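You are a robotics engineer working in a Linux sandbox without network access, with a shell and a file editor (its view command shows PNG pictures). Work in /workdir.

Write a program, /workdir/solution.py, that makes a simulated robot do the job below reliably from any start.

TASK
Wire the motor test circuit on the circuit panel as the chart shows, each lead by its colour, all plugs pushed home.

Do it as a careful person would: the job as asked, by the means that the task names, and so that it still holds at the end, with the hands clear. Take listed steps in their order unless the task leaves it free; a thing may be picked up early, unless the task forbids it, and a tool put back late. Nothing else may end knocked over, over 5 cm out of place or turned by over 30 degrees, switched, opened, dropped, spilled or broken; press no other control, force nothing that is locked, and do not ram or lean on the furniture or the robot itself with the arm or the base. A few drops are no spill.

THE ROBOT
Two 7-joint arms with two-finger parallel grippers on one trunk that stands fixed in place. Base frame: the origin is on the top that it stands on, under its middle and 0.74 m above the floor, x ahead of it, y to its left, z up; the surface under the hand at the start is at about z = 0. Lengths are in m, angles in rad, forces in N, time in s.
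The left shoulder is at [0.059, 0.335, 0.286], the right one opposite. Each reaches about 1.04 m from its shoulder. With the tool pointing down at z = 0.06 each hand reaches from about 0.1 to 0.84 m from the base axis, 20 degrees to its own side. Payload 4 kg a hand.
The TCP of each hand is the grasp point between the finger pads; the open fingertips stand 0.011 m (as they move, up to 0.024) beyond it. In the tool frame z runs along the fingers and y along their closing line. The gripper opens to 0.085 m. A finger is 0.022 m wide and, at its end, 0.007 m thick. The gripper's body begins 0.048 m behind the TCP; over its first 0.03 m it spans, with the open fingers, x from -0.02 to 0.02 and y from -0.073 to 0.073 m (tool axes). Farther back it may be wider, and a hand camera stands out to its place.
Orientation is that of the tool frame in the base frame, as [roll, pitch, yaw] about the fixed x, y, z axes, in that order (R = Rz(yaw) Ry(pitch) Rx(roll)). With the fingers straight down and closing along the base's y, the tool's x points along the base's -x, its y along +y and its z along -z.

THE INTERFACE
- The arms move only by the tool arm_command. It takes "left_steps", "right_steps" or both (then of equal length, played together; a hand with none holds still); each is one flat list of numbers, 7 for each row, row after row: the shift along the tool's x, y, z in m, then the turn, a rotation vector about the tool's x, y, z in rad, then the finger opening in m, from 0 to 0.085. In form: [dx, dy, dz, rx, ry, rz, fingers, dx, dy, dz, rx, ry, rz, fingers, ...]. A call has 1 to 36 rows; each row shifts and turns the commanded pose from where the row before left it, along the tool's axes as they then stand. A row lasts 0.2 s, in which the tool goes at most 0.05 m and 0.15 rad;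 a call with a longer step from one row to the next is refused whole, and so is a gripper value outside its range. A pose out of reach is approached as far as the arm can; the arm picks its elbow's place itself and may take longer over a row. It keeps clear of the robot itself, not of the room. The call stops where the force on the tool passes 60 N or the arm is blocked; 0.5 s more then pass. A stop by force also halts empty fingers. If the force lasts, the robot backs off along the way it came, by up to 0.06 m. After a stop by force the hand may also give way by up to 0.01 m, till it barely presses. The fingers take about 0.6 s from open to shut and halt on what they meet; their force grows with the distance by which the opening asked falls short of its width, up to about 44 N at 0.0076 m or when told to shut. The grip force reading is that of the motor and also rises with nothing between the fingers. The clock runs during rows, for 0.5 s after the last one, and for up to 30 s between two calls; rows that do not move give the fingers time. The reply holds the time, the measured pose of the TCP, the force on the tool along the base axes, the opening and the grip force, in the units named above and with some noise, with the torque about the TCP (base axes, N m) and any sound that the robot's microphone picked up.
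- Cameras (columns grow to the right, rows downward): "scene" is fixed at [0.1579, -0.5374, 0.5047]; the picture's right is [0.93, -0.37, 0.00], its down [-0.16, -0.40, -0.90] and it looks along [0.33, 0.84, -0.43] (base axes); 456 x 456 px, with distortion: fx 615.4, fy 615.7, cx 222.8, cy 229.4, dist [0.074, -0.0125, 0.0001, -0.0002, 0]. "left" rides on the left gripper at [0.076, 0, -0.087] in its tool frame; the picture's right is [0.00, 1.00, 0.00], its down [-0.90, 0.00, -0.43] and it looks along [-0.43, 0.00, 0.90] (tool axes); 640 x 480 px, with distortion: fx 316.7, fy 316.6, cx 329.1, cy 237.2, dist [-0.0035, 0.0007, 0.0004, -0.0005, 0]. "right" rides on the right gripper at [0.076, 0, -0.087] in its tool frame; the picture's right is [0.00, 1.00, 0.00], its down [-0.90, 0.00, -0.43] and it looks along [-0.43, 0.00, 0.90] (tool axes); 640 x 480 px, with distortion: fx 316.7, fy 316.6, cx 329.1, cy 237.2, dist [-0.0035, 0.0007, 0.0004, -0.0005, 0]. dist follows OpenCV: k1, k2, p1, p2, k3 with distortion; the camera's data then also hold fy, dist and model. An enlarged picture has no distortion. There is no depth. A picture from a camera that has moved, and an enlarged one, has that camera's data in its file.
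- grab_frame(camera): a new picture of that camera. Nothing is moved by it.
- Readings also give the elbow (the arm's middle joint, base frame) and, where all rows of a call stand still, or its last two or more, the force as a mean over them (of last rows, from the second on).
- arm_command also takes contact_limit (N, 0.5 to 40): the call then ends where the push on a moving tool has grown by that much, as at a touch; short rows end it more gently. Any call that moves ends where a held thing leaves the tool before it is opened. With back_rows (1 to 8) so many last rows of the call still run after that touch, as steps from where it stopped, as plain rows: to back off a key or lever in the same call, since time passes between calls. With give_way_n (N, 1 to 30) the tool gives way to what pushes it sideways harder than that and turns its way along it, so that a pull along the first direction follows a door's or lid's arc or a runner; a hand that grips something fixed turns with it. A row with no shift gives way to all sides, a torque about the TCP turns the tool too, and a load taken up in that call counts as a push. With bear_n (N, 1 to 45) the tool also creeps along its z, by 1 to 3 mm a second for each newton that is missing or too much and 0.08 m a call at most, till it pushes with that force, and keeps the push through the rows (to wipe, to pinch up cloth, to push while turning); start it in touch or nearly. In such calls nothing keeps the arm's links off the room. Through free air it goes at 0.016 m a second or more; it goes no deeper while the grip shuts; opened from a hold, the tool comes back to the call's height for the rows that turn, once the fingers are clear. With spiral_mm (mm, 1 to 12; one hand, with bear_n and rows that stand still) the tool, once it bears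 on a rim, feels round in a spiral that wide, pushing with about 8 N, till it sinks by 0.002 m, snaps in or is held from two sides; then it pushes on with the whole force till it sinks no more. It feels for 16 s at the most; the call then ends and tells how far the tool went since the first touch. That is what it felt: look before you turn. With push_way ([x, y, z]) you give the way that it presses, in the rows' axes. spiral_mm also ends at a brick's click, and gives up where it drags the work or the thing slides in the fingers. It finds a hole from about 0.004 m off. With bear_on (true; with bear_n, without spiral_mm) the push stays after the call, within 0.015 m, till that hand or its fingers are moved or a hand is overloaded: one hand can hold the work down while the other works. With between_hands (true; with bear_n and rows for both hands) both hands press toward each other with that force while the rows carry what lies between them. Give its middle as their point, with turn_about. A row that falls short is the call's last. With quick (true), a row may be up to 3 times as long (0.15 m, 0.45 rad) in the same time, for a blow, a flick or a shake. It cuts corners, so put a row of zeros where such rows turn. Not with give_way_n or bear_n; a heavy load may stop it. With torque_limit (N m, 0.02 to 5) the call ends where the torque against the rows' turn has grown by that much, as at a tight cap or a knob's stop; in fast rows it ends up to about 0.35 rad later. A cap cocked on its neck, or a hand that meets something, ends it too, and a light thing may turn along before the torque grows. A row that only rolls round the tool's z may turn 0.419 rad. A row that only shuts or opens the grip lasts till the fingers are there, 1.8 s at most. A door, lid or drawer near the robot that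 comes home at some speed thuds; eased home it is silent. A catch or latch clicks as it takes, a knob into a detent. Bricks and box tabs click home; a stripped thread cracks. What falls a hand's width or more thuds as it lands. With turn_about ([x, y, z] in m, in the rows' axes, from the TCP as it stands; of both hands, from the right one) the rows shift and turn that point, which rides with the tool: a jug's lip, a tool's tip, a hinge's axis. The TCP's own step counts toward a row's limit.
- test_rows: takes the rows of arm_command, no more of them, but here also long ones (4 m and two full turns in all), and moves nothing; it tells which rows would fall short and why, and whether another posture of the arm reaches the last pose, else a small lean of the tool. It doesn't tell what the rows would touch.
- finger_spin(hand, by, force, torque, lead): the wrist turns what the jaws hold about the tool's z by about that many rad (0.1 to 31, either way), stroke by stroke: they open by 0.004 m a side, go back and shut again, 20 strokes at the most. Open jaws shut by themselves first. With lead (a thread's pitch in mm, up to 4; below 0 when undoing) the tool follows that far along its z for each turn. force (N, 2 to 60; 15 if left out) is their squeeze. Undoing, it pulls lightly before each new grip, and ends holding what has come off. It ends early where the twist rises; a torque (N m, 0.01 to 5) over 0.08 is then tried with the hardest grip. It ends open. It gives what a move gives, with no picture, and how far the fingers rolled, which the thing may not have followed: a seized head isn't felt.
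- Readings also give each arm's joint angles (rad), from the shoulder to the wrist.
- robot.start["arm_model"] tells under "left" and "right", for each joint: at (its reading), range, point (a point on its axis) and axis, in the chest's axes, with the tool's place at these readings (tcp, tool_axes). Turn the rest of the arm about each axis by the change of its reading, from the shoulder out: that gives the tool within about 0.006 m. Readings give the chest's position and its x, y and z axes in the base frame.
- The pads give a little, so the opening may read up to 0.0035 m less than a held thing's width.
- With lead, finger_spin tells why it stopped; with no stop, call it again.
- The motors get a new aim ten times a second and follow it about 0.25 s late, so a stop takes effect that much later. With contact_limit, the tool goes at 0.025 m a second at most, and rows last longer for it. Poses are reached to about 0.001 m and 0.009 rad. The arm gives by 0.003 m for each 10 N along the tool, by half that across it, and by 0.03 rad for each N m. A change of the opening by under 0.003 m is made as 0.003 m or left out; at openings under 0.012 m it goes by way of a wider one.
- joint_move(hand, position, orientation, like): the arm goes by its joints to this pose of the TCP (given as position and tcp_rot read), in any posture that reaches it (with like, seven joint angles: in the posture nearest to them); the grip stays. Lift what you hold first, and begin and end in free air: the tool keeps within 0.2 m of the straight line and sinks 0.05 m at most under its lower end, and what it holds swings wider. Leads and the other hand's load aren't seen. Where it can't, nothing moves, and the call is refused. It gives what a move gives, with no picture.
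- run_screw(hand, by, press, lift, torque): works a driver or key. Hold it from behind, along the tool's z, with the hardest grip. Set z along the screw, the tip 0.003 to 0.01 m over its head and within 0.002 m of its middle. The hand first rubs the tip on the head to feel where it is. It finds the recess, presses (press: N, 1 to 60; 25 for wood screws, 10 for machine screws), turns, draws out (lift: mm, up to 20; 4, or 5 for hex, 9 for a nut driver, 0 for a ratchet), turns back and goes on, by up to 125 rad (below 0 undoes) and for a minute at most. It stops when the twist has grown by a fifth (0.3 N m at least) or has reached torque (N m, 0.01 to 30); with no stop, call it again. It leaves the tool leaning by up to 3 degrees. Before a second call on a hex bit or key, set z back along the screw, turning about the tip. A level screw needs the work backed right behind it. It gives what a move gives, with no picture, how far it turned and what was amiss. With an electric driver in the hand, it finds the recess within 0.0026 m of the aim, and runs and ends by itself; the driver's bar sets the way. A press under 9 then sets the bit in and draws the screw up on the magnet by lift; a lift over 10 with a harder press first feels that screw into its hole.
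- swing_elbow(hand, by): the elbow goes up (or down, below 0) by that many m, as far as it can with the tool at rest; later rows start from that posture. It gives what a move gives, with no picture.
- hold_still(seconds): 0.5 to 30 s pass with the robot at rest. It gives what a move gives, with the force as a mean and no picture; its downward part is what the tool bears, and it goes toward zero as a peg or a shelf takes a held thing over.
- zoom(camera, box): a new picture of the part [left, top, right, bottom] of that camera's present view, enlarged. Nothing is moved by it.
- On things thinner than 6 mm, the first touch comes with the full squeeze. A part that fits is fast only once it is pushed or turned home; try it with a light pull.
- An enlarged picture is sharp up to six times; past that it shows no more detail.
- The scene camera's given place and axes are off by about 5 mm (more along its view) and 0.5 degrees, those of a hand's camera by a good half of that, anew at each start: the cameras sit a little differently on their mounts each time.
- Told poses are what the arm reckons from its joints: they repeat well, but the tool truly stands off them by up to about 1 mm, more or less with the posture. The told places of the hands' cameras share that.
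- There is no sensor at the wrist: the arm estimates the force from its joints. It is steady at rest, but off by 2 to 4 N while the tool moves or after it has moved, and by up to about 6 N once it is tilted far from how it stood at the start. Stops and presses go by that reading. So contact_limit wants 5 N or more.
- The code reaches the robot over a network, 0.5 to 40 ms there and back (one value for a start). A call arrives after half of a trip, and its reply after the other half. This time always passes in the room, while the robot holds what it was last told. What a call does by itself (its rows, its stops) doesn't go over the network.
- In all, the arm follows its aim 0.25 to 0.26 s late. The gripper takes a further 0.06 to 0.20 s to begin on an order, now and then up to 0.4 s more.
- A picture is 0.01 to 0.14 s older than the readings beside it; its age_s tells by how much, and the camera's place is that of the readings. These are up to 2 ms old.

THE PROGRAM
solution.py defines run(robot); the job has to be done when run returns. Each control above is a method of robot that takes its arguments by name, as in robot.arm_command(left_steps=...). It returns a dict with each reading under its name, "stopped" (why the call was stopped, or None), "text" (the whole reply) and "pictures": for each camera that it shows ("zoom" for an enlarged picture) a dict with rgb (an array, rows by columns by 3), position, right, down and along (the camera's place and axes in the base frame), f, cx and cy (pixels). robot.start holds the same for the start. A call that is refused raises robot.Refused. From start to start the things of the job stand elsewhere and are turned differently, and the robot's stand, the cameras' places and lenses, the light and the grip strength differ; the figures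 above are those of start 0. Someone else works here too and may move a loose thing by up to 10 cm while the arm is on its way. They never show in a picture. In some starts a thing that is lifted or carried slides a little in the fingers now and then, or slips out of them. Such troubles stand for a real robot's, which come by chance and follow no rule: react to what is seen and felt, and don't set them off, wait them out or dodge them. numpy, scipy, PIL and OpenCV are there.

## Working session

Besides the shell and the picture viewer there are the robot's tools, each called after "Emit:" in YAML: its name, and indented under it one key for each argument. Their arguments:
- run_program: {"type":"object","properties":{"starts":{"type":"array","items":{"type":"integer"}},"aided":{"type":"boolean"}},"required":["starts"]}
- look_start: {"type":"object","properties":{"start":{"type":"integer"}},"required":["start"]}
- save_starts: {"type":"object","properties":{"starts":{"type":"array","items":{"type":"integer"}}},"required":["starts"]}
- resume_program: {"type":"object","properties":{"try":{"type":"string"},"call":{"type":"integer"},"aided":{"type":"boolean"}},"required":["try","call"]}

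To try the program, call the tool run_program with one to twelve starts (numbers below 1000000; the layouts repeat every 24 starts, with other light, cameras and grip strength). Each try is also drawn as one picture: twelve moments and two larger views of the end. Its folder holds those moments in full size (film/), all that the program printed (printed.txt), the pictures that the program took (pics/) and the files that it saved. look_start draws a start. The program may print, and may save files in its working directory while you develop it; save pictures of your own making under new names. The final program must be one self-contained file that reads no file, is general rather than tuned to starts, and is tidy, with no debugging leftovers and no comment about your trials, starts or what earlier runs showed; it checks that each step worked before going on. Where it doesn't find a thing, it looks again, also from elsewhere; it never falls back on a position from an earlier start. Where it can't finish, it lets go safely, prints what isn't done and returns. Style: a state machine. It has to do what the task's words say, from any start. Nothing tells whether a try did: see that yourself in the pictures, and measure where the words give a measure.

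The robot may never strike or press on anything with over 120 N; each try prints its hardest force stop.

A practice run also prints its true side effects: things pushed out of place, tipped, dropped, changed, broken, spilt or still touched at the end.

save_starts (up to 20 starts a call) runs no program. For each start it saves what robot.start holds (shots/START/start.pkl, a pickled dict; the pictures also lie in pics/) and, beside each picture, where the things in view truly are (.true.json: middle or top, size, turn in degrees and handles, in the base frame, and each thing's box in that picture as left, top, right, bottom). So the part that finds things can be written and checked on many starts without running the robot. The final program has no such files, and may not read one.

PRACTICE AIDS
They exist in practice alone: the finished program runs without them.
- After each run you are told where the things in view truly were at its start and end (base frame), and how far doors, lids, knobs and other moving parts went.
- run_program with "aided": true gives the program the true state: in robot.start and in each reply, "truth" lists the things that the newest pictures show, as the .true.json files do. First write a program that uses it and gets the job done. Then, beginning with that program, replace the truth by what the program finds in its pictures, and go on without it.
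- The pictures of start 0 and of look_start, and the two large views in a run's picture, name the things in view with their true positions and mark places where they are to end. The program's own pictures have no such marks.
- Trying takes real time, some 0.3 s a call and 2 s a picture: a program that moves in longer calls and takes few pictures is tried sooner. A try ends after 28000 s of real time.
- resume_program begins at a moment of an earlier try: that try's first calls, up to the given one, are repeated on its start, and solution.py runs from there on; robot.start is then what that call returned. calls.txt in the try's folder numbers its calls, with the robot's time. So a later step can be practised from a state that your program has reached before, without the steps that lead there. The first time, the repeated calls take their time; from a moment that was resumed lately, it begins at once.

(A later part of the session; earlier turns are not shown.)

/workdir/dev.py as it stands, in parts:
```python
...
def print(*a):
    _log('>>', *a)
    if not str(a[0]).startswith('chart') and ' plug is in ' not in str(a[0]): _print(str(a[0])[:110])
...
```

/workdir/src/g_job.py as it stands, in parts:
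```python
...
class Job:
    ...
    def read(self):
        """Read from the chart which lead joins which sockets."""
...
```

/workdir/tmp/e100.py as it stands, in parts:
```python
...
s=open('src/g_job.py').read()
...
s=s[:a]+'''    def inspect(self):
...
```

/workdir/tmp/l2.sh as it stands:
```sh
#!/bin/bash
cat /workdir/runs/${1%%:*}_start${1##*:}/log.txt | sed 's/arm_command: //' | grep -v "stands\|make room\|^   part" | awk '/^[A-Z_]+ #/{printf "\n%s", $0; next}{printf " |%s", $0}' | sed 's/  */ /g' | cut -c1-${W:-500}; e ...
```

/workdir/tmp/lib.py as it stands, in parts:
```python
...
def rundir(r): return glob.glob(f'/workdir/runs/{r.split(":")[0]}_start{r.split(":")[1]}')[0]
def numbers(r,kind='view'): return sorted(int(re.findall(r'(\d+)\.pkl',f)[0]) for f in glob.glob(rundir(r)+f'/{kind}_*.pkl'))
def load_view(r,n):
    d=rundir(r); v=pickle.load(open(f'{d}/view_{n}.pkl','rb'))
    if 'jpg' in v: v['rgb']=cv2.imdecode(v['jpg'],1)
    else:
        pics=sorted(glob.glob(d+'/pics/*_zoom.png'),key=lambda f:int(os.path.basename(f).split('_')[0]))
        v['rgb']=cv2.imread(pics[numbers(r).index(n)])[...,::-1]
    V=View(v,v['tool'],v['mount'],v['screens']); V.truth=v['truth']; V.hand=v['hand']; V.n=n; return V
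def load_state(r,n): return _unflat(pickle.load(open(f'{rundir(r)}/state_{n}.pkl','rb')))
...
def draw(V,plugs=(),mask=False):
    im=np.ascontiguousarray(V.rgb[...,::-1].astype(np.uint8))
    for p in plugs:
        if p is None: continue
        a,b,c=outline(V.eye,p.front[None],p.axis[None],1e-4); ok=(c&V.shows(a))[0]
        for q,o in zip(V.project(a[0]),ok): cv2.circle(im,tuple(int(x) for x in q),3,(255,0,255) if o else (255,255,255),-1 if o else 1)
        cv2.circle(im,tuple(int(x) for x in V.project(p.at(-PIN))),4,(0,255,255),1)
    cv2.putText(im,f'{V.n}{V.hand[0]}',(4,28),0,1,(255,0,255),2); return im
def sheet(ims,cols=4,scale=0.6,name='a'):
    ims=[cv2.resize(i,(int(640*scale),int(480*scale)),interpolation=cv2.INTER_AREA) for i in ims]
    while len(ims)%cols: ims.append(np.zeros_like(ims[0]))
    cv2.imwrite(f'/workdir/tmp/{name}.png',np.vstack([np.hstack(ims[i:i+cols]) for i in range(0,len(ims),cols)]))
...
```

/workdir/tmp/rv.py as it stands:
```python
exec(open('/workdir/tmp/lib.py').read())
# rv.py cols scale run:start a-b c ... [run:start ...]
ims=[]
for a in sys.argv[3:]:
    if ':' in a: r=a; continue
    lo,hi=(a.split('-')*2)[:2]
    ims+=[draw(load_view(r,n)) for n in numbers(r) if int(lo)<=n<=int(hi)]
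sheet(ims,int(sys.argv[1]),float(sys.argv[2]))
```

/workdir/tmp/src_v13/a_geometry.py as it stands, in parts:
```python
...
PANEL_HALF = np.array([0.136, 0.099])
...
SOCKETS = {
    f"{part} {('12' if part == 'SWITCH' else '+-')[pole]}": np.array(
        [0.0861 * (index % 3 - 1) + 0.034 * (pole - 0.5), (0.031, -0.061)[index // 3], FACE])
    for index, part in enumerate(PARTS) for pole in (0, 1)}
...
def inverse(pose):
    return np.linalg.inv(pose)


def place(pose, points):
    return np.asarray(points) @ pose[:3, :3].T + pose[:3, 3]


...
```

```bash
cd /workdir; W=420 tmp/l2.sh 058:442 | cut -c1-420 | sed -n 1,200p | grep -n "" | sed -n 14,75p
```

```text
14:HAND_OVER #79 t=150 | meet [0.36 0.029 0.189] (0, 20) | held [-4.7 22. ] ang 82 moved [-0.1 1.3] 2 m 0.63 w 10.7 err [-0. -0.1 0.5] tilt 23/68
15:INSERT #89 t=163 | wind 81 | panel [ 238.2 -116.6] -90.8 | held [ 4.9 35.7] ang 22 moved [ 0.6 -0.1] 2 m 0.63 w 10.7 err [0.1 0.7 1.4] tilt 88/4 | #97 stopped in row 7 (right hand): the force on the tool changed [] | probe 0.1 0.1 12.4 | feel True cam -1 | sleeve None #99 | #101 ['heard: snap'] | home True n4 [-0.4 -0.2 -2.4] F [3.1 0.1 0.2] | rim - | rim 0.5 | down True -2.4 [0.05]
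16:LET_STAND #106 t=189 |>> blue plug is in MOTOR +
17:WATCH #109 t=194 | unroll right [ 1.5 0.4 1.4 2. -0.4 1.5 0.1] [ 0.5 0.2 0.1 1.9 -0.2 1.5 -0.4] | panel [ 236.4 -115.8] -90.9 | yellow SWITCH 1 [0.432 0.223 0.006] az -155 el 0 m 0.60 ('right', -1, 0, -8, 0, 0.007) True {'r': 2, 'y': 2, 'g': 2} | cpu 7
18:APPROACH #116 t=210 | [0.431 0.224 0.006] az -156 el 0 m 0.60 err [-0.5 1. -0.5] tilt 0/90
19:PICK #121 t=226 | w 11.2
20:HAND_OVER #125 t=236 | meet [0.348 0.126 0.182] (-80, 20) | held [ 3.4 22.1] ang -91 moved [0.2 0.4] 1 m 0.79 w 10.7 err [-0.6 1.2 0.1] tilt 39/51
21:INSERT #137 t=257 | panel [ 236.8 -116.9] -90.9 | no view right | wriggle right True | no view right | held not seen | panel [ 237.9 -116.6] -90.9 | no view right | no view right | held [ 4.8 36.5] ang 16 moved [-0.1 -0.2] 4 m 0.67 w 10.7 err [ 0. -0.1 0.8] tilt 85/1 | #150 stopped in row 7 (left hand): the force on the tool changed [] | probe -0.6 0.5 15.7 | #153 stopped in row 6 (left hand): the force on the tool c
22:LET_STAND #165 t=318 |>> yellow plug is in SWITCH 1
23:WATCH #169 t=324 | panel [ 235.9 -116.4] -90.9 | panel [ 237.8 -116.6] -90.8 | panel [ 236.4 -116.4] -90.9 | panel [ 235.2 -116.1] -91.0 | panel [ 237.9 -116.8] -90.9 | panel [ 236.7 -116.2] -90.8 | cpu 7
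24:UNPLUG #206 t=389 | panel [ 237.7 -117.3] -90.9 | #214 ['heard: pop']
25:LAY_DOWN #217 t=430
26:WATCH #222 t=447 | unroll right [-1.5 0.7 -1.5 1.9 0.8 1.3 1.3] [-0.9 0.3 -0.4 1.9 0.1 1. 2.1] | panel [ 236.4 -116. ] -90.9 | yellow SWITCH 1 [0.296 0.115 0.006] az -172 el 0 m 0.52 ('left', 1, 0, 0, 0, 0.007) True {'r': 2, 'y': 2, 'g': 2}
27:APPROACH #229 t=457 | [0.297 0.115 0.006] az -173 el 0 m 0.51 err [ 1.5 -0.9 -0.5] tilt 0/90
28:PICK #232 t=469 | w 10.7
29:HAND_OVER #236 t=478 | meet [0.365 0.115 0.183] (0, 10) | held [-4.1 19.8] ang 88 moved [-0.4 -0.5] 1 m 0.61 w 10.7 err [-0.7 -0.4 1.6] tilt 41/50
30:INSERT #246 t=500 | panel [ 237.4 -116.5] -90.9 | held [ 4.6 37.9] ang 22 moved [0.4 1.3] 2 m 0.71 w 10.7 err [-0.2 -0.1 0.3] tilt 88/2 | probe -0.3 0.3 12.0 | feel True cam -196 | sleeve None #256 | #258 ['heard: snap'] | home True n4 [ 0.6 -0.1 -3.1] F [2.2 2.1 2.2] | rim - | rim 0.6 | down True -3.1 [0.05]
31:LET_STAND #263 t=523 |>> yellow plug is in SWITCH 1
32:WATCH #266 t=528 | panel? [ 237.4 -116.5] -90.9 | panel [ 237.2 -117. ] -91.0 | panel [ 236.2 -117.4] -90.8 | panel? [ 236.2 -117.4] -90.8 | unroll left [ 0.7 0.7 1.3 1.3 -0.8 1.7 -2.6] [ 0.3 0.4 0.2 1.4 -0.1 1.4 -1.6] | panel [ 238.7 -115.8] -90.8 | unroll right [ 0.6 -0.8 0.9 2. 0.1 1.6 -1.5] [-1.3 -0.2 0. 1.9 -0.3 1.9 -0.3] | panel [ 236.9 -115.7] -90.8 | unroll right [-0.9 0.1 -1.2 2.4 -1.2 0.7 -0.4] [ 0.2 -0.1 -
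33:UNPLUG #303 t=631 | panel [ 237.7 -116.3] -90.8 | #310 ['heard: pop']
34:LAY_DOWN #313 t=661
35:WATCH #319 t=683 | panel? [ 237.7 -116.3] -90.8 | yellow SWITCH 1 [0.361 0.189 0.013] az -96 el 15 m 0.28 ('left', 1, 0, 0, 0, 0.007) True {'r': 2, 'y': 2, 'g': 2}
36:APPROACH #324 t=690 | again 2 0.38 | [0.362 0.191 0.009] az -92 el 10 m 0.38 err [ 0.5 -7.6 1.9] tilt 10/84
37:PICK #330 t=705 | w 10.7
38:HAND_OVER #334 t=715 | meet [0.36 0.111 0.186] (0, 20) | held not seen | meet [0.365 0.151 0.185] (-60, 20) | held [-6.3 19.5] ang 90 moved [-2.7 0.4] 0 m 0.55 w 10.7 err [ 1.9 5.8 -4.2] tilt 25/119
39:INSERT #351 t=754 | panel [ 238. -115.9] -90.8 | held not seen | panel [ 237.7 -116.5] -90.9 | held not seen | panel [ 237.4 -116.2] -91.0 | held [ 3.7 35. ] ang 18 moved [ 0.1 -0.1] 1 m 0.49 w 10.7 err [ 1.2 -0.5 -6.9] tilt 88/175 | probe -0.1 -0.6 11.5 | feel True cam -196 | sleeve None #371 | home False n3 [-0.8 0.1 4.1] F [0.7 1.1 1.9] | panel [ 237.4 -116.2] -91.0 | held not seen | panel [ 237.5 -116.3] -90.9 | 
40:RECOVER #392 t=806 | panel [ 237.1 -116.3] -91.0
41:LAY_DOWN #394 t=807
42:WATCH #398 t=819 | panel [ 235.9 -116.5] -90.9 | unroll left [ 0.6 0.6 1.2 1.3 -0.6 2. -2.7] [ 0.4 0.5 0.6 1.1 -0.4 2. -3. ] | yellow SWITCH 1 [0.247 0.107 0.006] az 142 el 0 m 0.17 ('left', 1, 0, 8, 0, 0.007) True {'r': 2, 'y': 2, 'g': 2}
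43:APPROACH #404 t=829 | again 2 0.8 | [0.247 0.106 0.006] az 143 el 0 m 0.80 err [ 0.6 -1.1 -0.5] tilt 0/90
44:PICK #409 t=840 | w 10.7
45:HAND_OVER #413 t=849 | meet [0.366 0.116 0.185] (0, 10) | held [-4.3 22. ] ang 89 moved [-0.4 -0.3] 1 m 0.58 w 10.7 err [-0.8 -0.7 1.2] tilt 41/50
46:INSERT #423 t=866 | panel [ 237.5 -116.3] -90.9 | held [ 3.6 35.9] ang 21 moved [ 0.1 -0.3] 1 m 0.63 w 10.7 err [-0.8 0.2 0.6] tilt 89/1 | probe -0.2 -0.6 12.6 | feel True cam -196 | sleeve None #432 | home False n3 [ 1.4 -0.5 1.6] F [ 0.7 -0.3 0.9] | panel [ 237.5 -116.4] -90.9 | held [ 3.4 33.7] ang 23 moved [-0.1 -2.3] 2 m 0.53 w 10.7 err [0.4 0.4 0.5] tilt 87/3 | stroke | probe -0.3 -0.2 12.3 | feel True cam -196
47:LET_STAND #459 t=916 |>> yellow plug is in SWITCH 1
48:WATCH #462 t=922 | panel? [ 237.5 -116.4] -90.9 | panel [ 237.4 -117.7] -90.9 | panel [ 235.9 -117.6] -90.8 | panel? [ 235.9 -117.6] -90.8 | panel [ 238.5 -116.3] -90.8 | yellow METER + [ 0.269 -0.101 0.063] az 15 el -68 m 0.36 ('left', 1, 10, -30, 0, 0.007) True {'r': 0, 'y': 1, 'g': 1} | cpu 25
49:APPROACH #491 t=1006 | again 3 None | again 2 None | [ 0.269 -0.101 0.063] az 15 el -68 m 0.36 err [-3.2 -2.4 21.5] tilt 68/0 |>> approach: the yellow plug is not where it was seen
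50:RECOVER #496 t=1017
51:WATCH #500 t=1022 | panel? [ 238.5 -116.3] -90.8 | unroll right [-0.7 -0.7 -1. 2.2 -1.2 1.1 -1. ] [ 1.1 -0.2 0. 2.1 -0.1 0.6 -2.2] | panel [ 237.3 -116.6] -91.0 | panel [ 236.1 -116.9] -90.9 | panel [ 237.1 -115. ] -90.9 | unroll left [ 1.1 0.4 1. 1.6 -0.3 1.2 -1.6] [ 0.4 0.3 -0. 1.5 0. 1.3 -2. ] | unroll right [-1.5 -0.4 -2.2 2.1 -1.2 0.4 -1.5] [ 1.4 0.2 0.5 2. -0.2 0.3 -2.5] | panel [ 237.8 -115.9] -90.8 | unroll r
52:UNPLUG #539 t=1137 | panel [ 236.9 -116.9] -90.9 | #545 ['heard: pop']
53:LAY_DOWN #547 t=1166
54:WATCH #553 t=1185 | unroll right [ 0.9 -0.7 0.9 2. 0.6 1.6 -1.6] [-0.9 -0.2 0.1 1.8 0. 1.5 -0.6] | panel? [ 236.9 -116.9] -90.9 | unroll right [-0.8 -0.7 -1. 2.2 -1.2 1.2 -1. ] [ 1.1 -0.2 -0. 2.1 -0.1 0.6 -2.2] | yellow SWITCH 1 [0.359 0.219 0.009] az 91 el -5 m 0.43 ('left', 1, 0, 0, 0, 0.007) True {'r': 2, 'y': 2, 'g': 2}
55:APPROACH #561 t=1205 | [0.359 0.218 0.009] az 91 el -7 m 0.43 err [-0.3 0.1 1.4] tilt 7/79
56:PICK #563 t=1210 | w 11.2
57:HAND_OVER #567 t=1219 | meet [0.36 0.111 0.187] (0, 20) | held [-3. 19.1] ang 91 moved [ 0.6 -0.9] 1 m 0.50 w 10.7 err [-0.5 2.1 2.2] tilt 24/63
58:INSERT #578 t=1239 | panel [ 237.5 -116.2] -91.0 | held [ 1.5 36. ] ang 16 moved [-3.2 -0.2] 4 m 0.64 w 10.7 err [ 0.1 -0.1 1.1] tilt 86/3 | probe -0.3 -0.0 12.0 | feel True cam -196 | sleeve None #588 | #590 ['heard: snap'] | home True n4 [ 0.8 -0.1 -2.4] F [1. 2.3 4. ] | rim - | rim - | down True -2.4 [0.05]
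59:LET_STAND #595 t=1264 |>> yellow plug is in SWITCH 1
60:WATCH #598 t=1269 | unroll right [2.4 0. 1.1 2.2 0.3 1. 1.4] [ 1.4 -0. 0.1 2.1 0.3 1.1 1.4] | panel? [ 237.5 -116.2] -91.0 | red BATTERY + [0.217 0.227 0.006] az -148 el 0 m 0.63 ('left', 1, 20, 0, -10, 0.007) True {'r': 2, 'y': 1, 'g': 2}
61:APPROACH #604 t=1282 | [0.217 0.226 0.006] az -148 el 0 m 0.63 err [ 0.5 -0.3 -0.5] tilt 0/90
62:PICK #608 t=1294 | w 11.2
63:HAND_OVER #613 t=1304 | meet [0.36 0.112 0.189] (0, 10) | held [-6.3 20.5] ang 68 moved [-1. -1.4] 2 m 0.52 w 11.2 err [-0. -0.7 2.6] tilt 42/50
64:INSERT #624 t=1323 | panel [ 237. -116.2] -90.9 | held [ 1.2 38.1] ang 6 moved [-0.4 1.6] 2 m 0.78 w 10.7 err [0.2 0.1 0.3] tilt 88/4 | probe -0.7 -0.2 12.2 | feel True cam -166 | sleeve None #634 | #635 ['heard: snap'] | home True n3 [ 1.3 0.2 -4.7] F [2.4 3.7 1.2] | rim 0.1 | rim - | down True -4.7 [0.05]
65:LET_STAND #640 t=1345 |>> red plug is in BATTERY +
66:WATCH #643 t=1350 | panel? [ 237. -116.2] -90.9 | red SWITCH 2 [0.19 0.138 0.006] az 123 el 0 m 0.55 ('left', 1, 10, 0, 0, 0.007) True {'r': 1, 'y': 1, 'g': 2}
67:APPROACH #648 t=1359 | [0.191 0.137 0.006] az 123 el 0 m 0.52 err [ 0.2 -0.8 -0.5] tilt 0/90
68:PICK #651 t=1372 | w 10.7
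69:HAND_OVER #655 t=1381 | meet [0.36 0.109 0.189] (0, 20) | held [-3. 20.4] ang 80 moved [ 1.1 -0.3] 0 m 0.68 w 10.7 err [-0.6 -0.3 1.2] tilt 25/65
70:INSERT #666 t=1403 | wind 28 | panel [ 238.2 -116.2] -90.9 | held [ 5.3 39.2] ang 20 moved [-0.5 0.4] 0 m 0.74 w 10.7 err [0.6 0.8 1.4] tilt 89/1 | probe 0.3 0.1 12.6 | feel True cam 299 | sleeve None #676 | #678 ['heard: snap'] | home True n4 [ 0.1 0. -4.8] F [1.5 1.4 3.2] | rim - | rim - | down True -4.8 [0.05]
71:LET_STAND #683 t=1429 |>> red plug is in SWITCH 2
72:WATCH #686 t=1434 | unroll right [ 1.4 0.5 1.7 2.1 -0.7 1.4 -0.5] [ 0.4 0. 0.2 2. -0.4 1.2 -1.1] | panel? [ 238.2 -116.2] -90.9 | green BATTERY - [0.359 0.053 0.006] az 180 el 0 m 0.52 ('left', 1, 0, 0, 0, 0.007) True {'y': 0, 'g': 2}
73:APPROACH #691 t=1449 | [0.361 0.053 0.006] az 178 el 0 m 0.52 err [ 1.3 -0.2 -0.5] tilt 0/90
74:PICK #695 t=1463 | w 10.7
75:HAND_OVER #699 t=1472 | meet [0.36 0.112 0.187] (0, 20) | held [-3.4 19.8] ang 90 moved [ 0.3 -0.7] 0 m 0.61 w 10.7 err [-0.5 -0.8 0.5] tilt 25/65
```

View /workdir/runs/058_start442/film.png

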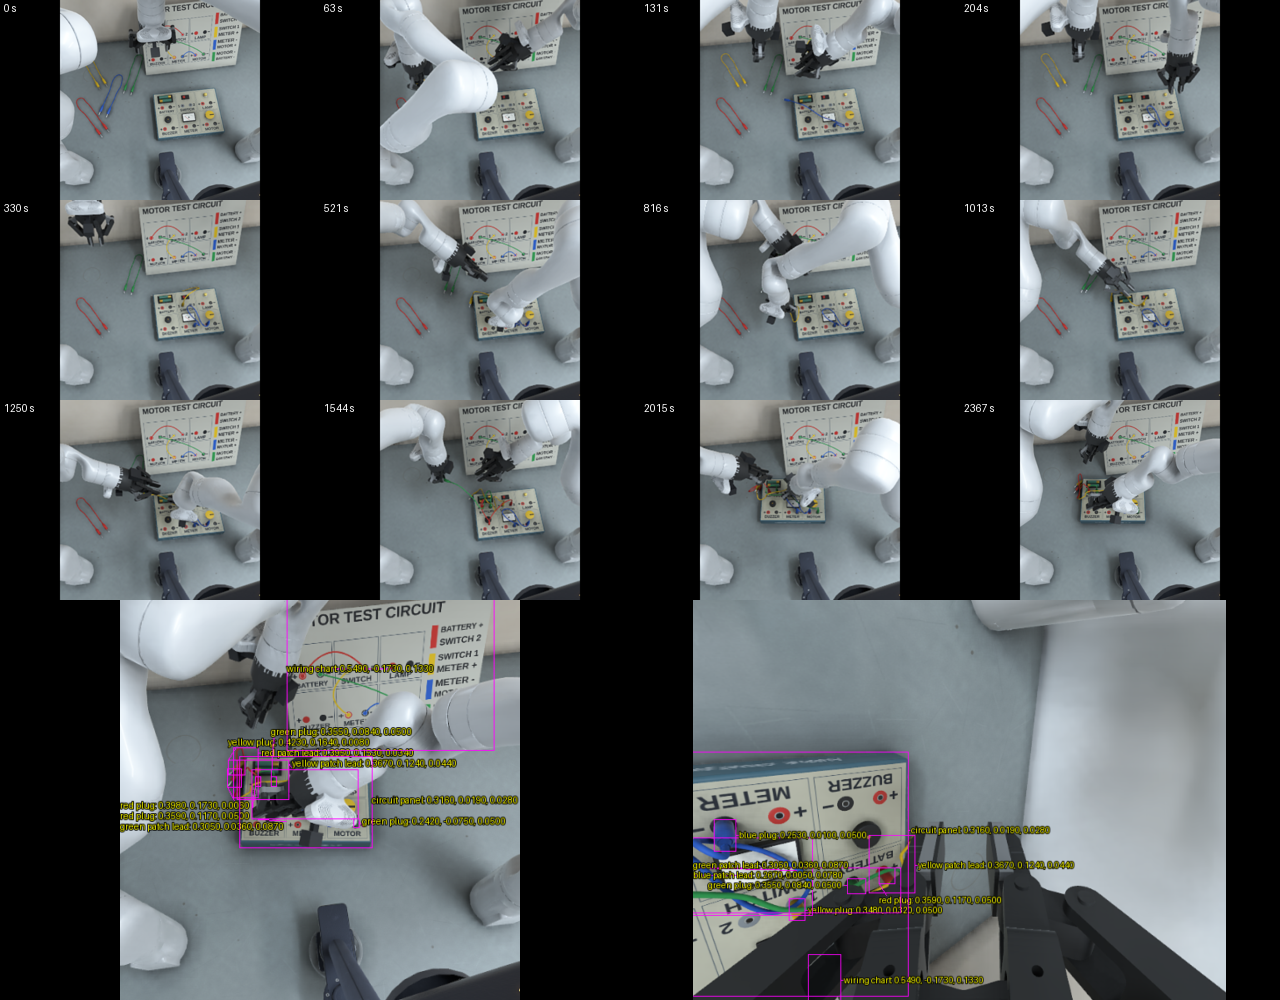

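```bash
cd /workdir && export OMP_NUM_THREADS=1 OPENBLAS_NUM_THREADS=1; W=380 tmp/l2.sh 058:442 | sed -n 76,112p | cut -c1-380; python - <<'P'
exec(open('/workdir/tmp/lib.py').read())
r='058:442'
last=None
for n in numbers(r):
    v=pickle.load(open(f'{rundir(r)}/view_{n}.pkl','rb'))
    T=[(np.array(t['centre'])*1000).round().astype(int).tolist()+[t.get('turn'),t.get('tilt')] for t in v['truth'] or [] if t['name']=='yellow plug']
    if n in (173,174,175,176,180,181,270,271,272,273,274,275,276,277,466,467,468,469,470,471,602,603,604,646,647,690,691): print(n,v['hand'],T)
P
```

```text
INSERT #710 t=1494 | panel [ 237.4 -116.1] -90.9 | held [ 5.3 36.8] ang 19 moved [0.7 0.3] 1 m 0.58 w 10.7 err [-0.5 0. 1.2] tilt 89/1 | #719 stopped in row 7 (right hand): the force on the tool changed [] | probe -0.4 0.4 13.1 | feel True cam -166 | sleeve None #721 | #723 ['heard: snap'] | home True n4 [-0.2 -0.3 -2.5] F [3.2 0.8 0.9] | rim - | rim - | down True -2.5 [0.05]
LET_STAND #728 t=1517 |>> green plug is in BATTERY -
WATCH #731 t=1522 | panel? [ 237.4 -116.1] -90.9 | green MOTOR - [0.37 0.129 0.006] az 60 el 0 m 0.55 ('left', 1, 0, 0, 0, 0.007) True {'y': 1, 'g': 1}
APPROACH #736 t=1531 | [0.37 0.129 0.006] az 60 el 0 m 0.55 err [-1.4 -1.3 -0.5] tilt 0/89
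PICK #738 t=1534 | w 10.7
HAND_OVER #742 t=1544 | meet [0.36 0.111 0.186] (0, 20) | held [-3.5 18.9] ang 89 moved [-0.1 -0.6] 0 m 0.61 w 10.7 err [ 0.3 -0.7 1.3] tilt 26/64
INSERT #753 t=1558 | wind 131 | panel [ 238.7 -116.6] -90.8 | held [ 4.8 37.2] ang 21 moved [ 0.5 -0. ] 1 m 0.64 w 10.7 err [0.6 1.1 1.4] tilt 89/1 | probe 0.7 0.1 12.5 | feel True cam 14 | sleeve None #763 | #765 ['heard: snap'] | home True n4 [-0.4 -0.4 -2.8] F [0.5 0.5 1.5] | rim - | rim 0.3 | down True -2.8 [0.05]
LET_STAND #770 t=1583 |>> green plug is in MOTOR -
WATCH #774 t=1589 | unroll right [ 1.5 0.5 1.5 2. -0.4 1.5 0.4] [ 0.3 0.1 0.1 2.1 -0.1 1.2 -0.2] | panel [ 236.5 -115.9] -90.8 | panel [ 237.1 -117.1] -90.9 | panel [ 235.9 -117.7] -90.9 | panel [ 235.7 -116. ] -90.9 | panel [ 238.7 -116.8] -90.9 | panel [ 236.4 -116.5] -90.8 | cpu 10 |>> watch: no plug was found that a hand can take
RECOVER #817 t=1686
WATCH #819 t=1688
INSPECT #819 t=1688 | panel [ 237.4 -116.3] -90.9
WATCH #824 t=1701 | panel [ 235.5 -116.5] -91.0 | panel [ 237. -117.] -90.9 | panel [ 236.4 -116.7] -90.9 | panel [ 235.7 -116.1] -90.9 | panel [ 237.7 -116.6] -90.8 | panel [ 236.8 -115.6] -90.8 | cpu 9
UNPLUG #863 t=1772 | panel [ 237.7 -117.4] -90.8 | #870 stopped in row 16 (left hand): the force on the tool changed [] |>> unplug: the left hand did not arrive (stopped in row 16 (left hand): the force on the tool changed by as much as was asked; the commanded pose now lies on the row's line, as far along as the tool got)
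RECOVER #870 t=1798
WATCH #873 t=1802 | unroll right [-1.5 0.6 -1.4 1.9 0.7 1.2 1.5] [-0.9 0.3 -0.4 1.9 0.1 1. 2. ] | panel [ 236.2 -115.8] -90.9 | panel [ 237.4 -117.6] -90.9 | panel [ 236.4 -116.2] -90.9 | panel [ 236.1 -115.9] -90.9 | panel [ 239. -116.4] -90.9 | unroll right [-1.9 1.3 -1.2 1.8 0.3 1.5 2.1] [-1.7 0.9 -0.8 1.8 -0.1 1.5 2.5] | panel? [ 239. -116.4] -90.9 | cpu 16
UNPLUG #915 t=1893 | panel [ 237.9 -116.3] -90.8 | #921 ['heard: pop'] | #923 ['heard: pop']
LAY_DOWN #925 t=1923 | #928 stopped in row 21 (left hand): the force on the tool changed [] |>> lay_down: the hand met something on its way down
RECOVER #928 t=1936 | panel [314.2 18.8] -97.7
LAY_DOWN #933 t=1940
WATCH #936 t=1949 | panel [314. 19.1] -97.7 | yellow SWITCH 1 [0.406 0.208 0.006] az 43 el 0 m 0.57 ('left', 1, 0, 0, 0, 0.007) True {'y': 2}
APPROACH #943 t=1962 | [0.406 0.208 0.006] az 43 el 0 m 0.54 err [-0.9 -0.2 -0.5] tilt 0/90
PICK #945 t=1968 | w 10.7
HAND_OVER #949 t=1977 | meet [0.364 0.206 0.228] (0, 20) | held [-4.3 20.7] ang 91 moved [-0.1 -0.7] 1 m 0.61 w 10.7 err [-0.8 -0.9 0.8] tilt 24/66
INSERT #958 t=1990 | panel [315.4 20.3] -97.6 | held [ 5.1 36.6] ang 22 moved [0.8 0.7] 2 m 0.59 w 10.7 err [-0.2 0.7 0.8] tilt 88/2 | probe 0.2 0.1 13.0 | feel True cam -143 | sleeve None #968 | #970 ['heard: snap'] | home True n4 [ 0.4 -0.1 -2.6] F [3.2 2.5 0.6] | rim - | rim 0.7 | down True -2.6 [0.05]
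LET_STAND #975 t=2017 |>> yellow plug is in SWITCH 1
WATCH #979 t=2023 | unroll right [ 2.3 0.5 1.6 2.1 -0.6 0.7 -2.8] [ 1. 0.1 0.3 2.1 -0. 1. -2.3] | panel [314.4 18.9] -97.7 | yellow METER + [0.424 0.153 0.006] az -40 el 0 m 0.11 ('left', 1, 20, -8, 20, 0.034) False {'y': 1}
APPROACH #985 t=2033 | again 2 0.52 | [0.398 0.174 0.006] az 143 el 0 m 0.52 err [ 0.7 -1. 0.5] tilt 0/90
PICK #994 t=2056 | #996 stopped in row 5 (left hand): the force on the tool changed [] | w 20.8
SHOVE #997 t=2062 |>> shove: two plugs lie together, with no room to part them
RECOVER #1000 t=2064
WATCH #1003 t=2068 | panel [314.2 19. ] -97.7 | panel [314.5 19. ] -97.7 | yellow METER + [0.407 0.167 0.006] az 144 el 0 m 0.17 ('left', 1, 10, 8, -10, 0.007) True {'y': 1} | cpu 7
APPROACH #1014 t=2084 | again 2 0.65 | [0.414 0.171 0.006] az 122 el 0 m 0.65 err [ 0.7 -1.7 -0.5] tilt 0/86
PICK #1019 t=2092 | #1021 stopped in row 6 (left hand): the force on the tool changed [] | w 20.8
SHOVE #1022 t=2098 |>> shove: two plugs lie together, with no room to part them
RECOVER #1025 t=2101
WATCH #1028 t=2104 | panel [314.1 18.9] -97.7 | yellow METER + [0.332 0.182 0.006] az 149 el 0 m 0.46 ('left', 1, 0, 8, 0, 0.007) True {'y': 1}
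173 left [[344, 3, 5, None, 90], [269, -100, 50, None, 0]]
174 left [[344, 3, 5, None, 90], [269, -100, 50, None, 0]]
175 right [[344, 3, 5, None, 90], [269, -100, 50, None, 0]]
180 left [[344, 3, 5, None, 90], [269, -100, 50, None, 0]]
181 right [[344, 3, 5, None, 90], [269, -100, 50, None, 0]]
270 right [[269, -100, 50, None, 1], [317, 29, 7, None, 77]]
274 left [[269, -100, 50, None, 1], [317, 29, 7, None, 77]]
275 left [[269, -100, 50, None, 1], [317, 29, 7, None, 77]]
276 right [[269, -100, 50, None, 1], [317, 29, 7, None, 77]]
466 right [[269, -100, 50, None, 0], [326, 26, 6, None, 90]]
470 left [[269, -100, 50, None, 0], [326, 26, 6, None, 90]]
471 left [[269, -100, 50, None, 0], [326, 26, 6, None, 90]]
603 left [[269, -100, 50, None, 0], [343, 23, 7, None, 77]]
604 right [[269, -100, 50, None, 0], [343, 23, 7, None, 77]]
647 left [[269, -100, 50, None, 0], [344, 23, 7, None, 77]]
690 left [[269, -100, 50, None, 0], [344, 23, 7, None, 77]]
691 right [[269, -100, 50, None, 0], [344, 23, 7, None, 77]]
```

```bash
cd /workdir && export OMP_NUM_THREADS=1 OPENBLAS_NUM_THREADS=1; python - <<'P'
exec(open('/workdir/tmp/lib.py').read())
r='058:442'
print([n for n in numbers(r) if 169<=n<=206], [n for n in numbers(r) if 266<=n<=303])
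ims=[draw(load_view(r,n)) for n in (174,175,180,181,275,276,470,471,603,604,690,691)]
sheet(ims,4,0.55)
P
```

```text
[173, 174, 175, 179, 180, 181, 184, 185, 186, 189, 190, 191, 195, 196, 197, 204, 205, 206] [269, 270, 274, 275, 276, 280, 281, 282, 286, 287, 291, 292, 293, 300, 301, 302]
```

View /workdir/tmp/a.png

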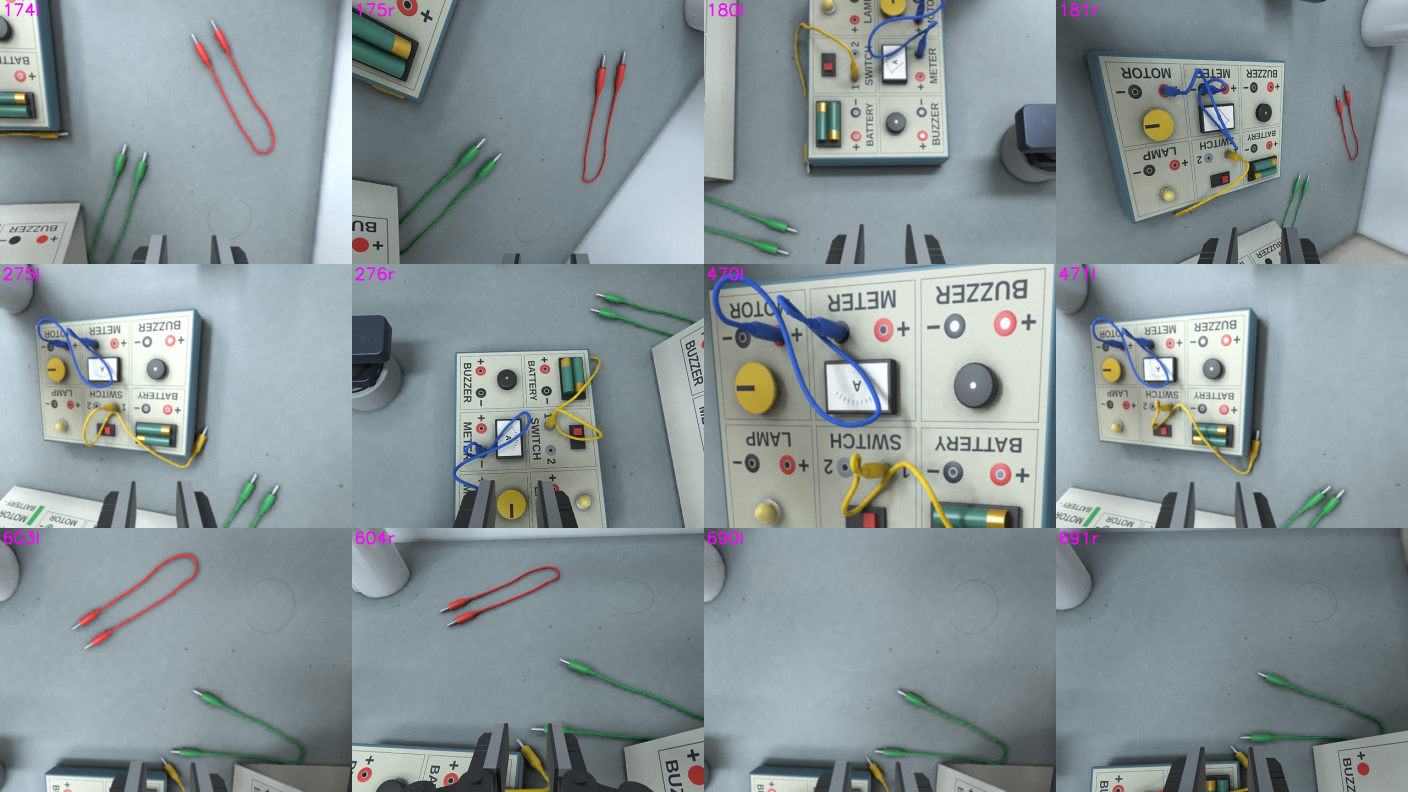

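```bash
cd /workdir && export OMP_NUM_THREADS=1 OPENBLAS_NUM_THREADS=1; ls runs | cut -c1-3 | sort | uniq -c | tail -14 | tr '\n' ' '; echo; python - <<'P'
exec(open('/workdir/tmp/lib.py').read())
import collections
tot=0
for d in sorted(glob.glob('runs/0*_start*')):
    run=int(d[5:8])
    if run<46 or not os.path.exists(d+'/log.txt'): continue
    tot+=1
    r=d[5:8]+':'+d.split('start')[1]
    for line in open(d+'/log.txt'):
        if line.startswith('UNPLUG'):
            n=int(re.findall(r'#(\d+)',line)[0])
            try: s=load_state(r,n)
            except Exception as e: print(r,n,'?'); continue
            e=s['job']['errand']; panel=s['job']['room'].panel
            T=None
            for k in reversed([k for k in numbers(r) if k<=n][-14:]):
                v=pickle.load(open(f'{rundir(r)}/view_{k}.pkl','rb'))
                T=[t for t in v['truth'] or [] if t['name']==e.colour+' plug' and np.linalg.norm(np.array(t['centre'][:2])-e.plug.front[:2])>0.006]
                if T: break
            print(r,'L',int(r.split(':')[1])%24,n,e.colour,e.socket,[( (place(inverse(panel),np.array(t['centre']))*1000).round().astype(int).tolist(),t.get('tilt')) for t in T or []], 'found',len(s['job']['loose'].get(e.colour,[])))
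print(tot, PANEL_HALF, {k:(v*1000).round().tolist() for k,v in SOCKETS.items()})
P
```

```text
     12 045      12 046      12 047      12 048       1 049       1 050       1 051       1 052       1 053       1 054      12 055      12 056      12 057      12 058 
046:227 L 11 419 green BATTERY - [([-144, 38, 7], 77)] found 1
046:255 L 15 177 yellow SWITCH 1 [([-143, 94, 7], 77)] found 1
058:418 L 10 190 yellow SWITCH 1 [([40, 121, 17], 49)] found 0
058:424 L 16 511 green BATTERY - [([-149, 64, 7], 77)] found 1
058:442 L 10 206 yellow SWITCH 1 [([-121, 106, 5], 90)] found 0
058:442 L 10 303 yellow SWITCH 1 [([-146, 78, 7], 77)] found 1
058:442 L 10 539 yellow SWITCH 1 [([-143, 86, 6], 90)] found 1
058:442 L 10 863 yellow SWITCH 1 [([-135, 106, 7], 77)] found 0
058:442 L 10 915 yellow SWITCH 1 [([-136, 104, 7], 77)] found 0
54 [0.136 0.099] {'BATTERY +': [-103.0, 31.0, 40.0], 'BATTERY -': [-69.0, 31.0, 40.0], 'SWITCH 1': [-17.0, 31.0, 40.0], 'SWITCH 2': [17.0, 31.0, 40.0], 'LAMP +': [69.0, 31.0, 40.0], 'LAMP -': [103.0, 31.0, 40.0], 'BUZZER +': [-103.0, -61.0, 40.0], 'BUZZER -': [-69.0, -61.0, 40.0], 'METER +': [-17.0, -61.0, 40.0], 'METER -': [17.0, -61.0, 40.0], 'MOTOR +': [69.0, -61.0, 40.0], 'MOTOR -': [103.0, -61.0, 40.0]}
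```

```bash
cd /workdir && export OMP_NUM_THREADS=1 OPENBLAS_NUM_THREADS=1; for s in 413 428 421 424; do echo == $s; W=900 tmp/l2.sh 058:$s | grep -B1 "did not go" | cut -c1-900; done; echo == 423; W=300 tmp/l2.sh 058:423 | grep -n "" | grep -B2 -A1 "lay_down:\|hand_over:\|insert:" | cut -c1-260
```

```text
== 413
== 428
HAND_OVER #140 t=234 | meet [0.36 0.375 0.188] (0, 20) | held [-5. 22.3] ang 92 moved [-1.4 1.3] 2 m 0.43 w 10.8 err [-1.1 -1.5 0.6] tilt 23/72
INSERT #150 t=249 | panel [260.4 145.7] -90.8 | held not seen | panel [260.4 145.7] -90.8 | held not seen | panel [260.4 145.7] -90.8 | held not seen | panel [260.3 145.8] -90.8 | held not seen | panel [260.5 145.8] -90.9 | held not seen |>> insert: the yellow plug did not go into SWITCH 1
--
HAND_OVER #450 t=777 | meet [0.36 0.229 0.191] (0, 4) | held [-4.6 21.1] ang 71 moved [-0.2 -2.4] 1 m 0.48 w 11.1 err [-0.7 -0.2 2.4] tilt 39/46
INSERT #460 t=802 | wind 87 | panel [260.5 146.8] -90.9 | held not seen | wind 87 | panel [260.8 146.9] -90.9 | held not seen | wind 87 | panel [260.5 146.6] -90.9 | held not seen | wind 87 | panel [260.4 146.6] -90.9 | held [ 1. 39.1] ang 9 moved [-1.9 1.5] 1 m 0.75 w 10.8 err [-0.6 -0.4 0.5] tilt 89/5 | wind 102 | panel [260.6 146.6] -90.9 | held not seen | wind 102 | panel [260.6 146.8] -90.9 | held not seen | wind 102 |>> insert: the green plug did not go into MOTOR -
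== 421
HAND_OVER #123 t=211 | meet [0.36 0.411 0.189] (0, 20) | held [-3.5 19.8] ang 79 moved [ 0.1 -0.8] 1 m 0.59 w 10.7 err [-0.9 0.2 0.4] tilt 26/65
INSERT #133 t=224 | panel [277. 195.3] -70.4 | held [ 6. 37.1] ang 17 moved [ 2.1 -1.7] 1 m 0.56 w 10.7 err [-0.5 -0.3 0.9] tilt 89/2 | probe -0.3 0.5 12.7 | feel True cam -115 | sleeve None #143 | home False n3 [ 2.8 5.4 -0.1] F [4.1 7.1 1.7] | panel [277.3 195. ] -70.4 | held not seen | panel [277. 194.6] -70.4 | held not seen | panel [277.3 195. ] -70.5 | held not seen | panel [277.3 194.8] -70.5 | held not seen | panel [277. 194.8] -70.5 | held not seen |>> insert: the yellow plug did not go into SWITCH 1
== 424
HAND_OVER #233 t=411 | meet [0.36 0.402 0.187] (0, 20) | held [-3.8 20.1] ang 88 moved [-0. -0.2] 2 m 0.60 w 10.6 err [ 0.8 -1.5 1.1] tilt 27/65
INSERT #242 t=427 | panel [252.5 178.1] -76.2 | held [ 5.2 37.1] ang 19 moved [0.1 0.4] 1 m 0.75 w 10.6 err [-0.7 -0.9 1.5] tilt 89/2 | probe -0.5 0.0 13.1 | feel True cam -121 | sleeve None #252 | home False n3 [1.1 1.7 4.4] F [0.7 6.9 2.7] | panel [252.9 178.1] -76.1 | held not seen | panel [252.9 178.3] -76.1 | held not seen | panel [252.9 178.2] -76.0 | held not seen | panel [252.6 178. ] -76.1 | held not seen | panel [252.6 178. ] -76.1 | held not seen |>> insert: the red plug did not go into BATTERY +
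== 423
19:APPROACH #112 t=190 | [0.248 0.359 0.006] az 154 el 0 m 0.52 err [ 0.8 0.4 -0.5] tilt 0/90
20:PICK #115 t=200 | w 10.9
21:HAND_OVER #119 t=209 | meet [0.372 0.356 0.18 ] (-110, 10) | held not seen |>> hand_over: the hands cannot meet
22:RECOVER #126 t=225 | panel [290.4 174. ] -89.6
23:LAY_DOWN #128 t=226 | #130 stopped in row 23 (left hand): the force on the tool changed [] |>> lay_down: the hand met something on its way down
24:RECOVER #130 t=235 | panel? [290.4 174. ] -89.6 | panel [290.5 175.4] -89.4
25:LAY_DOWN #134 t=240 | #136 stopped in row 22 (left hand): the force on the tool changed [] |>> lay_down: the hand met something on its way down
26:RECOVER #136 t=246 | panel [289.9 175.9] -89.4
--
29:APPROACH #148 t=268 | [0.415 0.369 0.006] az 74 el 0 m 0.57 err [-0.2 -0.4 -0.5] tilt 0/90
30:PICK #150 t=273 | w 10.9
31:HAND_OVER #154 t=282 | meet [0.36 0.404 0.187] (0, 20) | held [-4. 23.2] ang 80 moved [0.3 2.5] 10 m 0.13 w 10.9 err [-0.1 -0.9 2. ] tilt 35/141 |>> hand_over: the right hand missed the plug
32:RECOVER #162 t=292 | panel [289.2 174.9] -88.9
33:LAY_DOWN #168 t=299 | #170 stopped in row 24 (left hand): the force on the tool changed [] |>> lay_down: the hand met something on its way down
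34:RECOVER #170 t=307 | panel? [289.2 174.9] -88.9 | panel [289.3 175.2] -88.9
35:LAY_DOWN #174 t=313 | #176 stopped in row 24 (left hand): the force on the tool changed [] |>> lay_down: the hand met something on its way down
36:RECOVER #176 t=320 | panel? [289.3 175.2] -88.9 | panel [289.7 175.4] -89.0
```

```bash
cd /workdir && export OMP_NUM_THREADS=1 OPENBLAS_NUM_THREADS=1; python - <<'P'
exec(open('/workdir/tmp/lib.py').read())
ims=[]
for r,a,b,k in (('058:428',150,165,4),('058:428',460,472,4),('058:421',140,158,6),('058:424',249,266,6),('058:423',112,135,4)):
    ns=[n for n in numbers(r) if a<=n<=b]; print(r,ns)
P
grep -n "" runs/058_start413/printed.txt | head; python tmp/rv.py 5 0.44 058:428 153-162 463-470 058:421 142-155 058:424 251-264
```

```text
058:428 [152, 154, 155, 157, 159, 160, 162, 164, 165]
058:428 [463, 466, 467, 469, 472]
058:421 [142, 143, 152, 154, 155, 157]
058:424 [251, 252, 261, 263, 264, 266]
058:423 [112, 115, 122, 123, 128, 134]
1:insert: the blue plug did not go into MOTOR +
2:done: all plugs are home
3:t=878 calls=522
```

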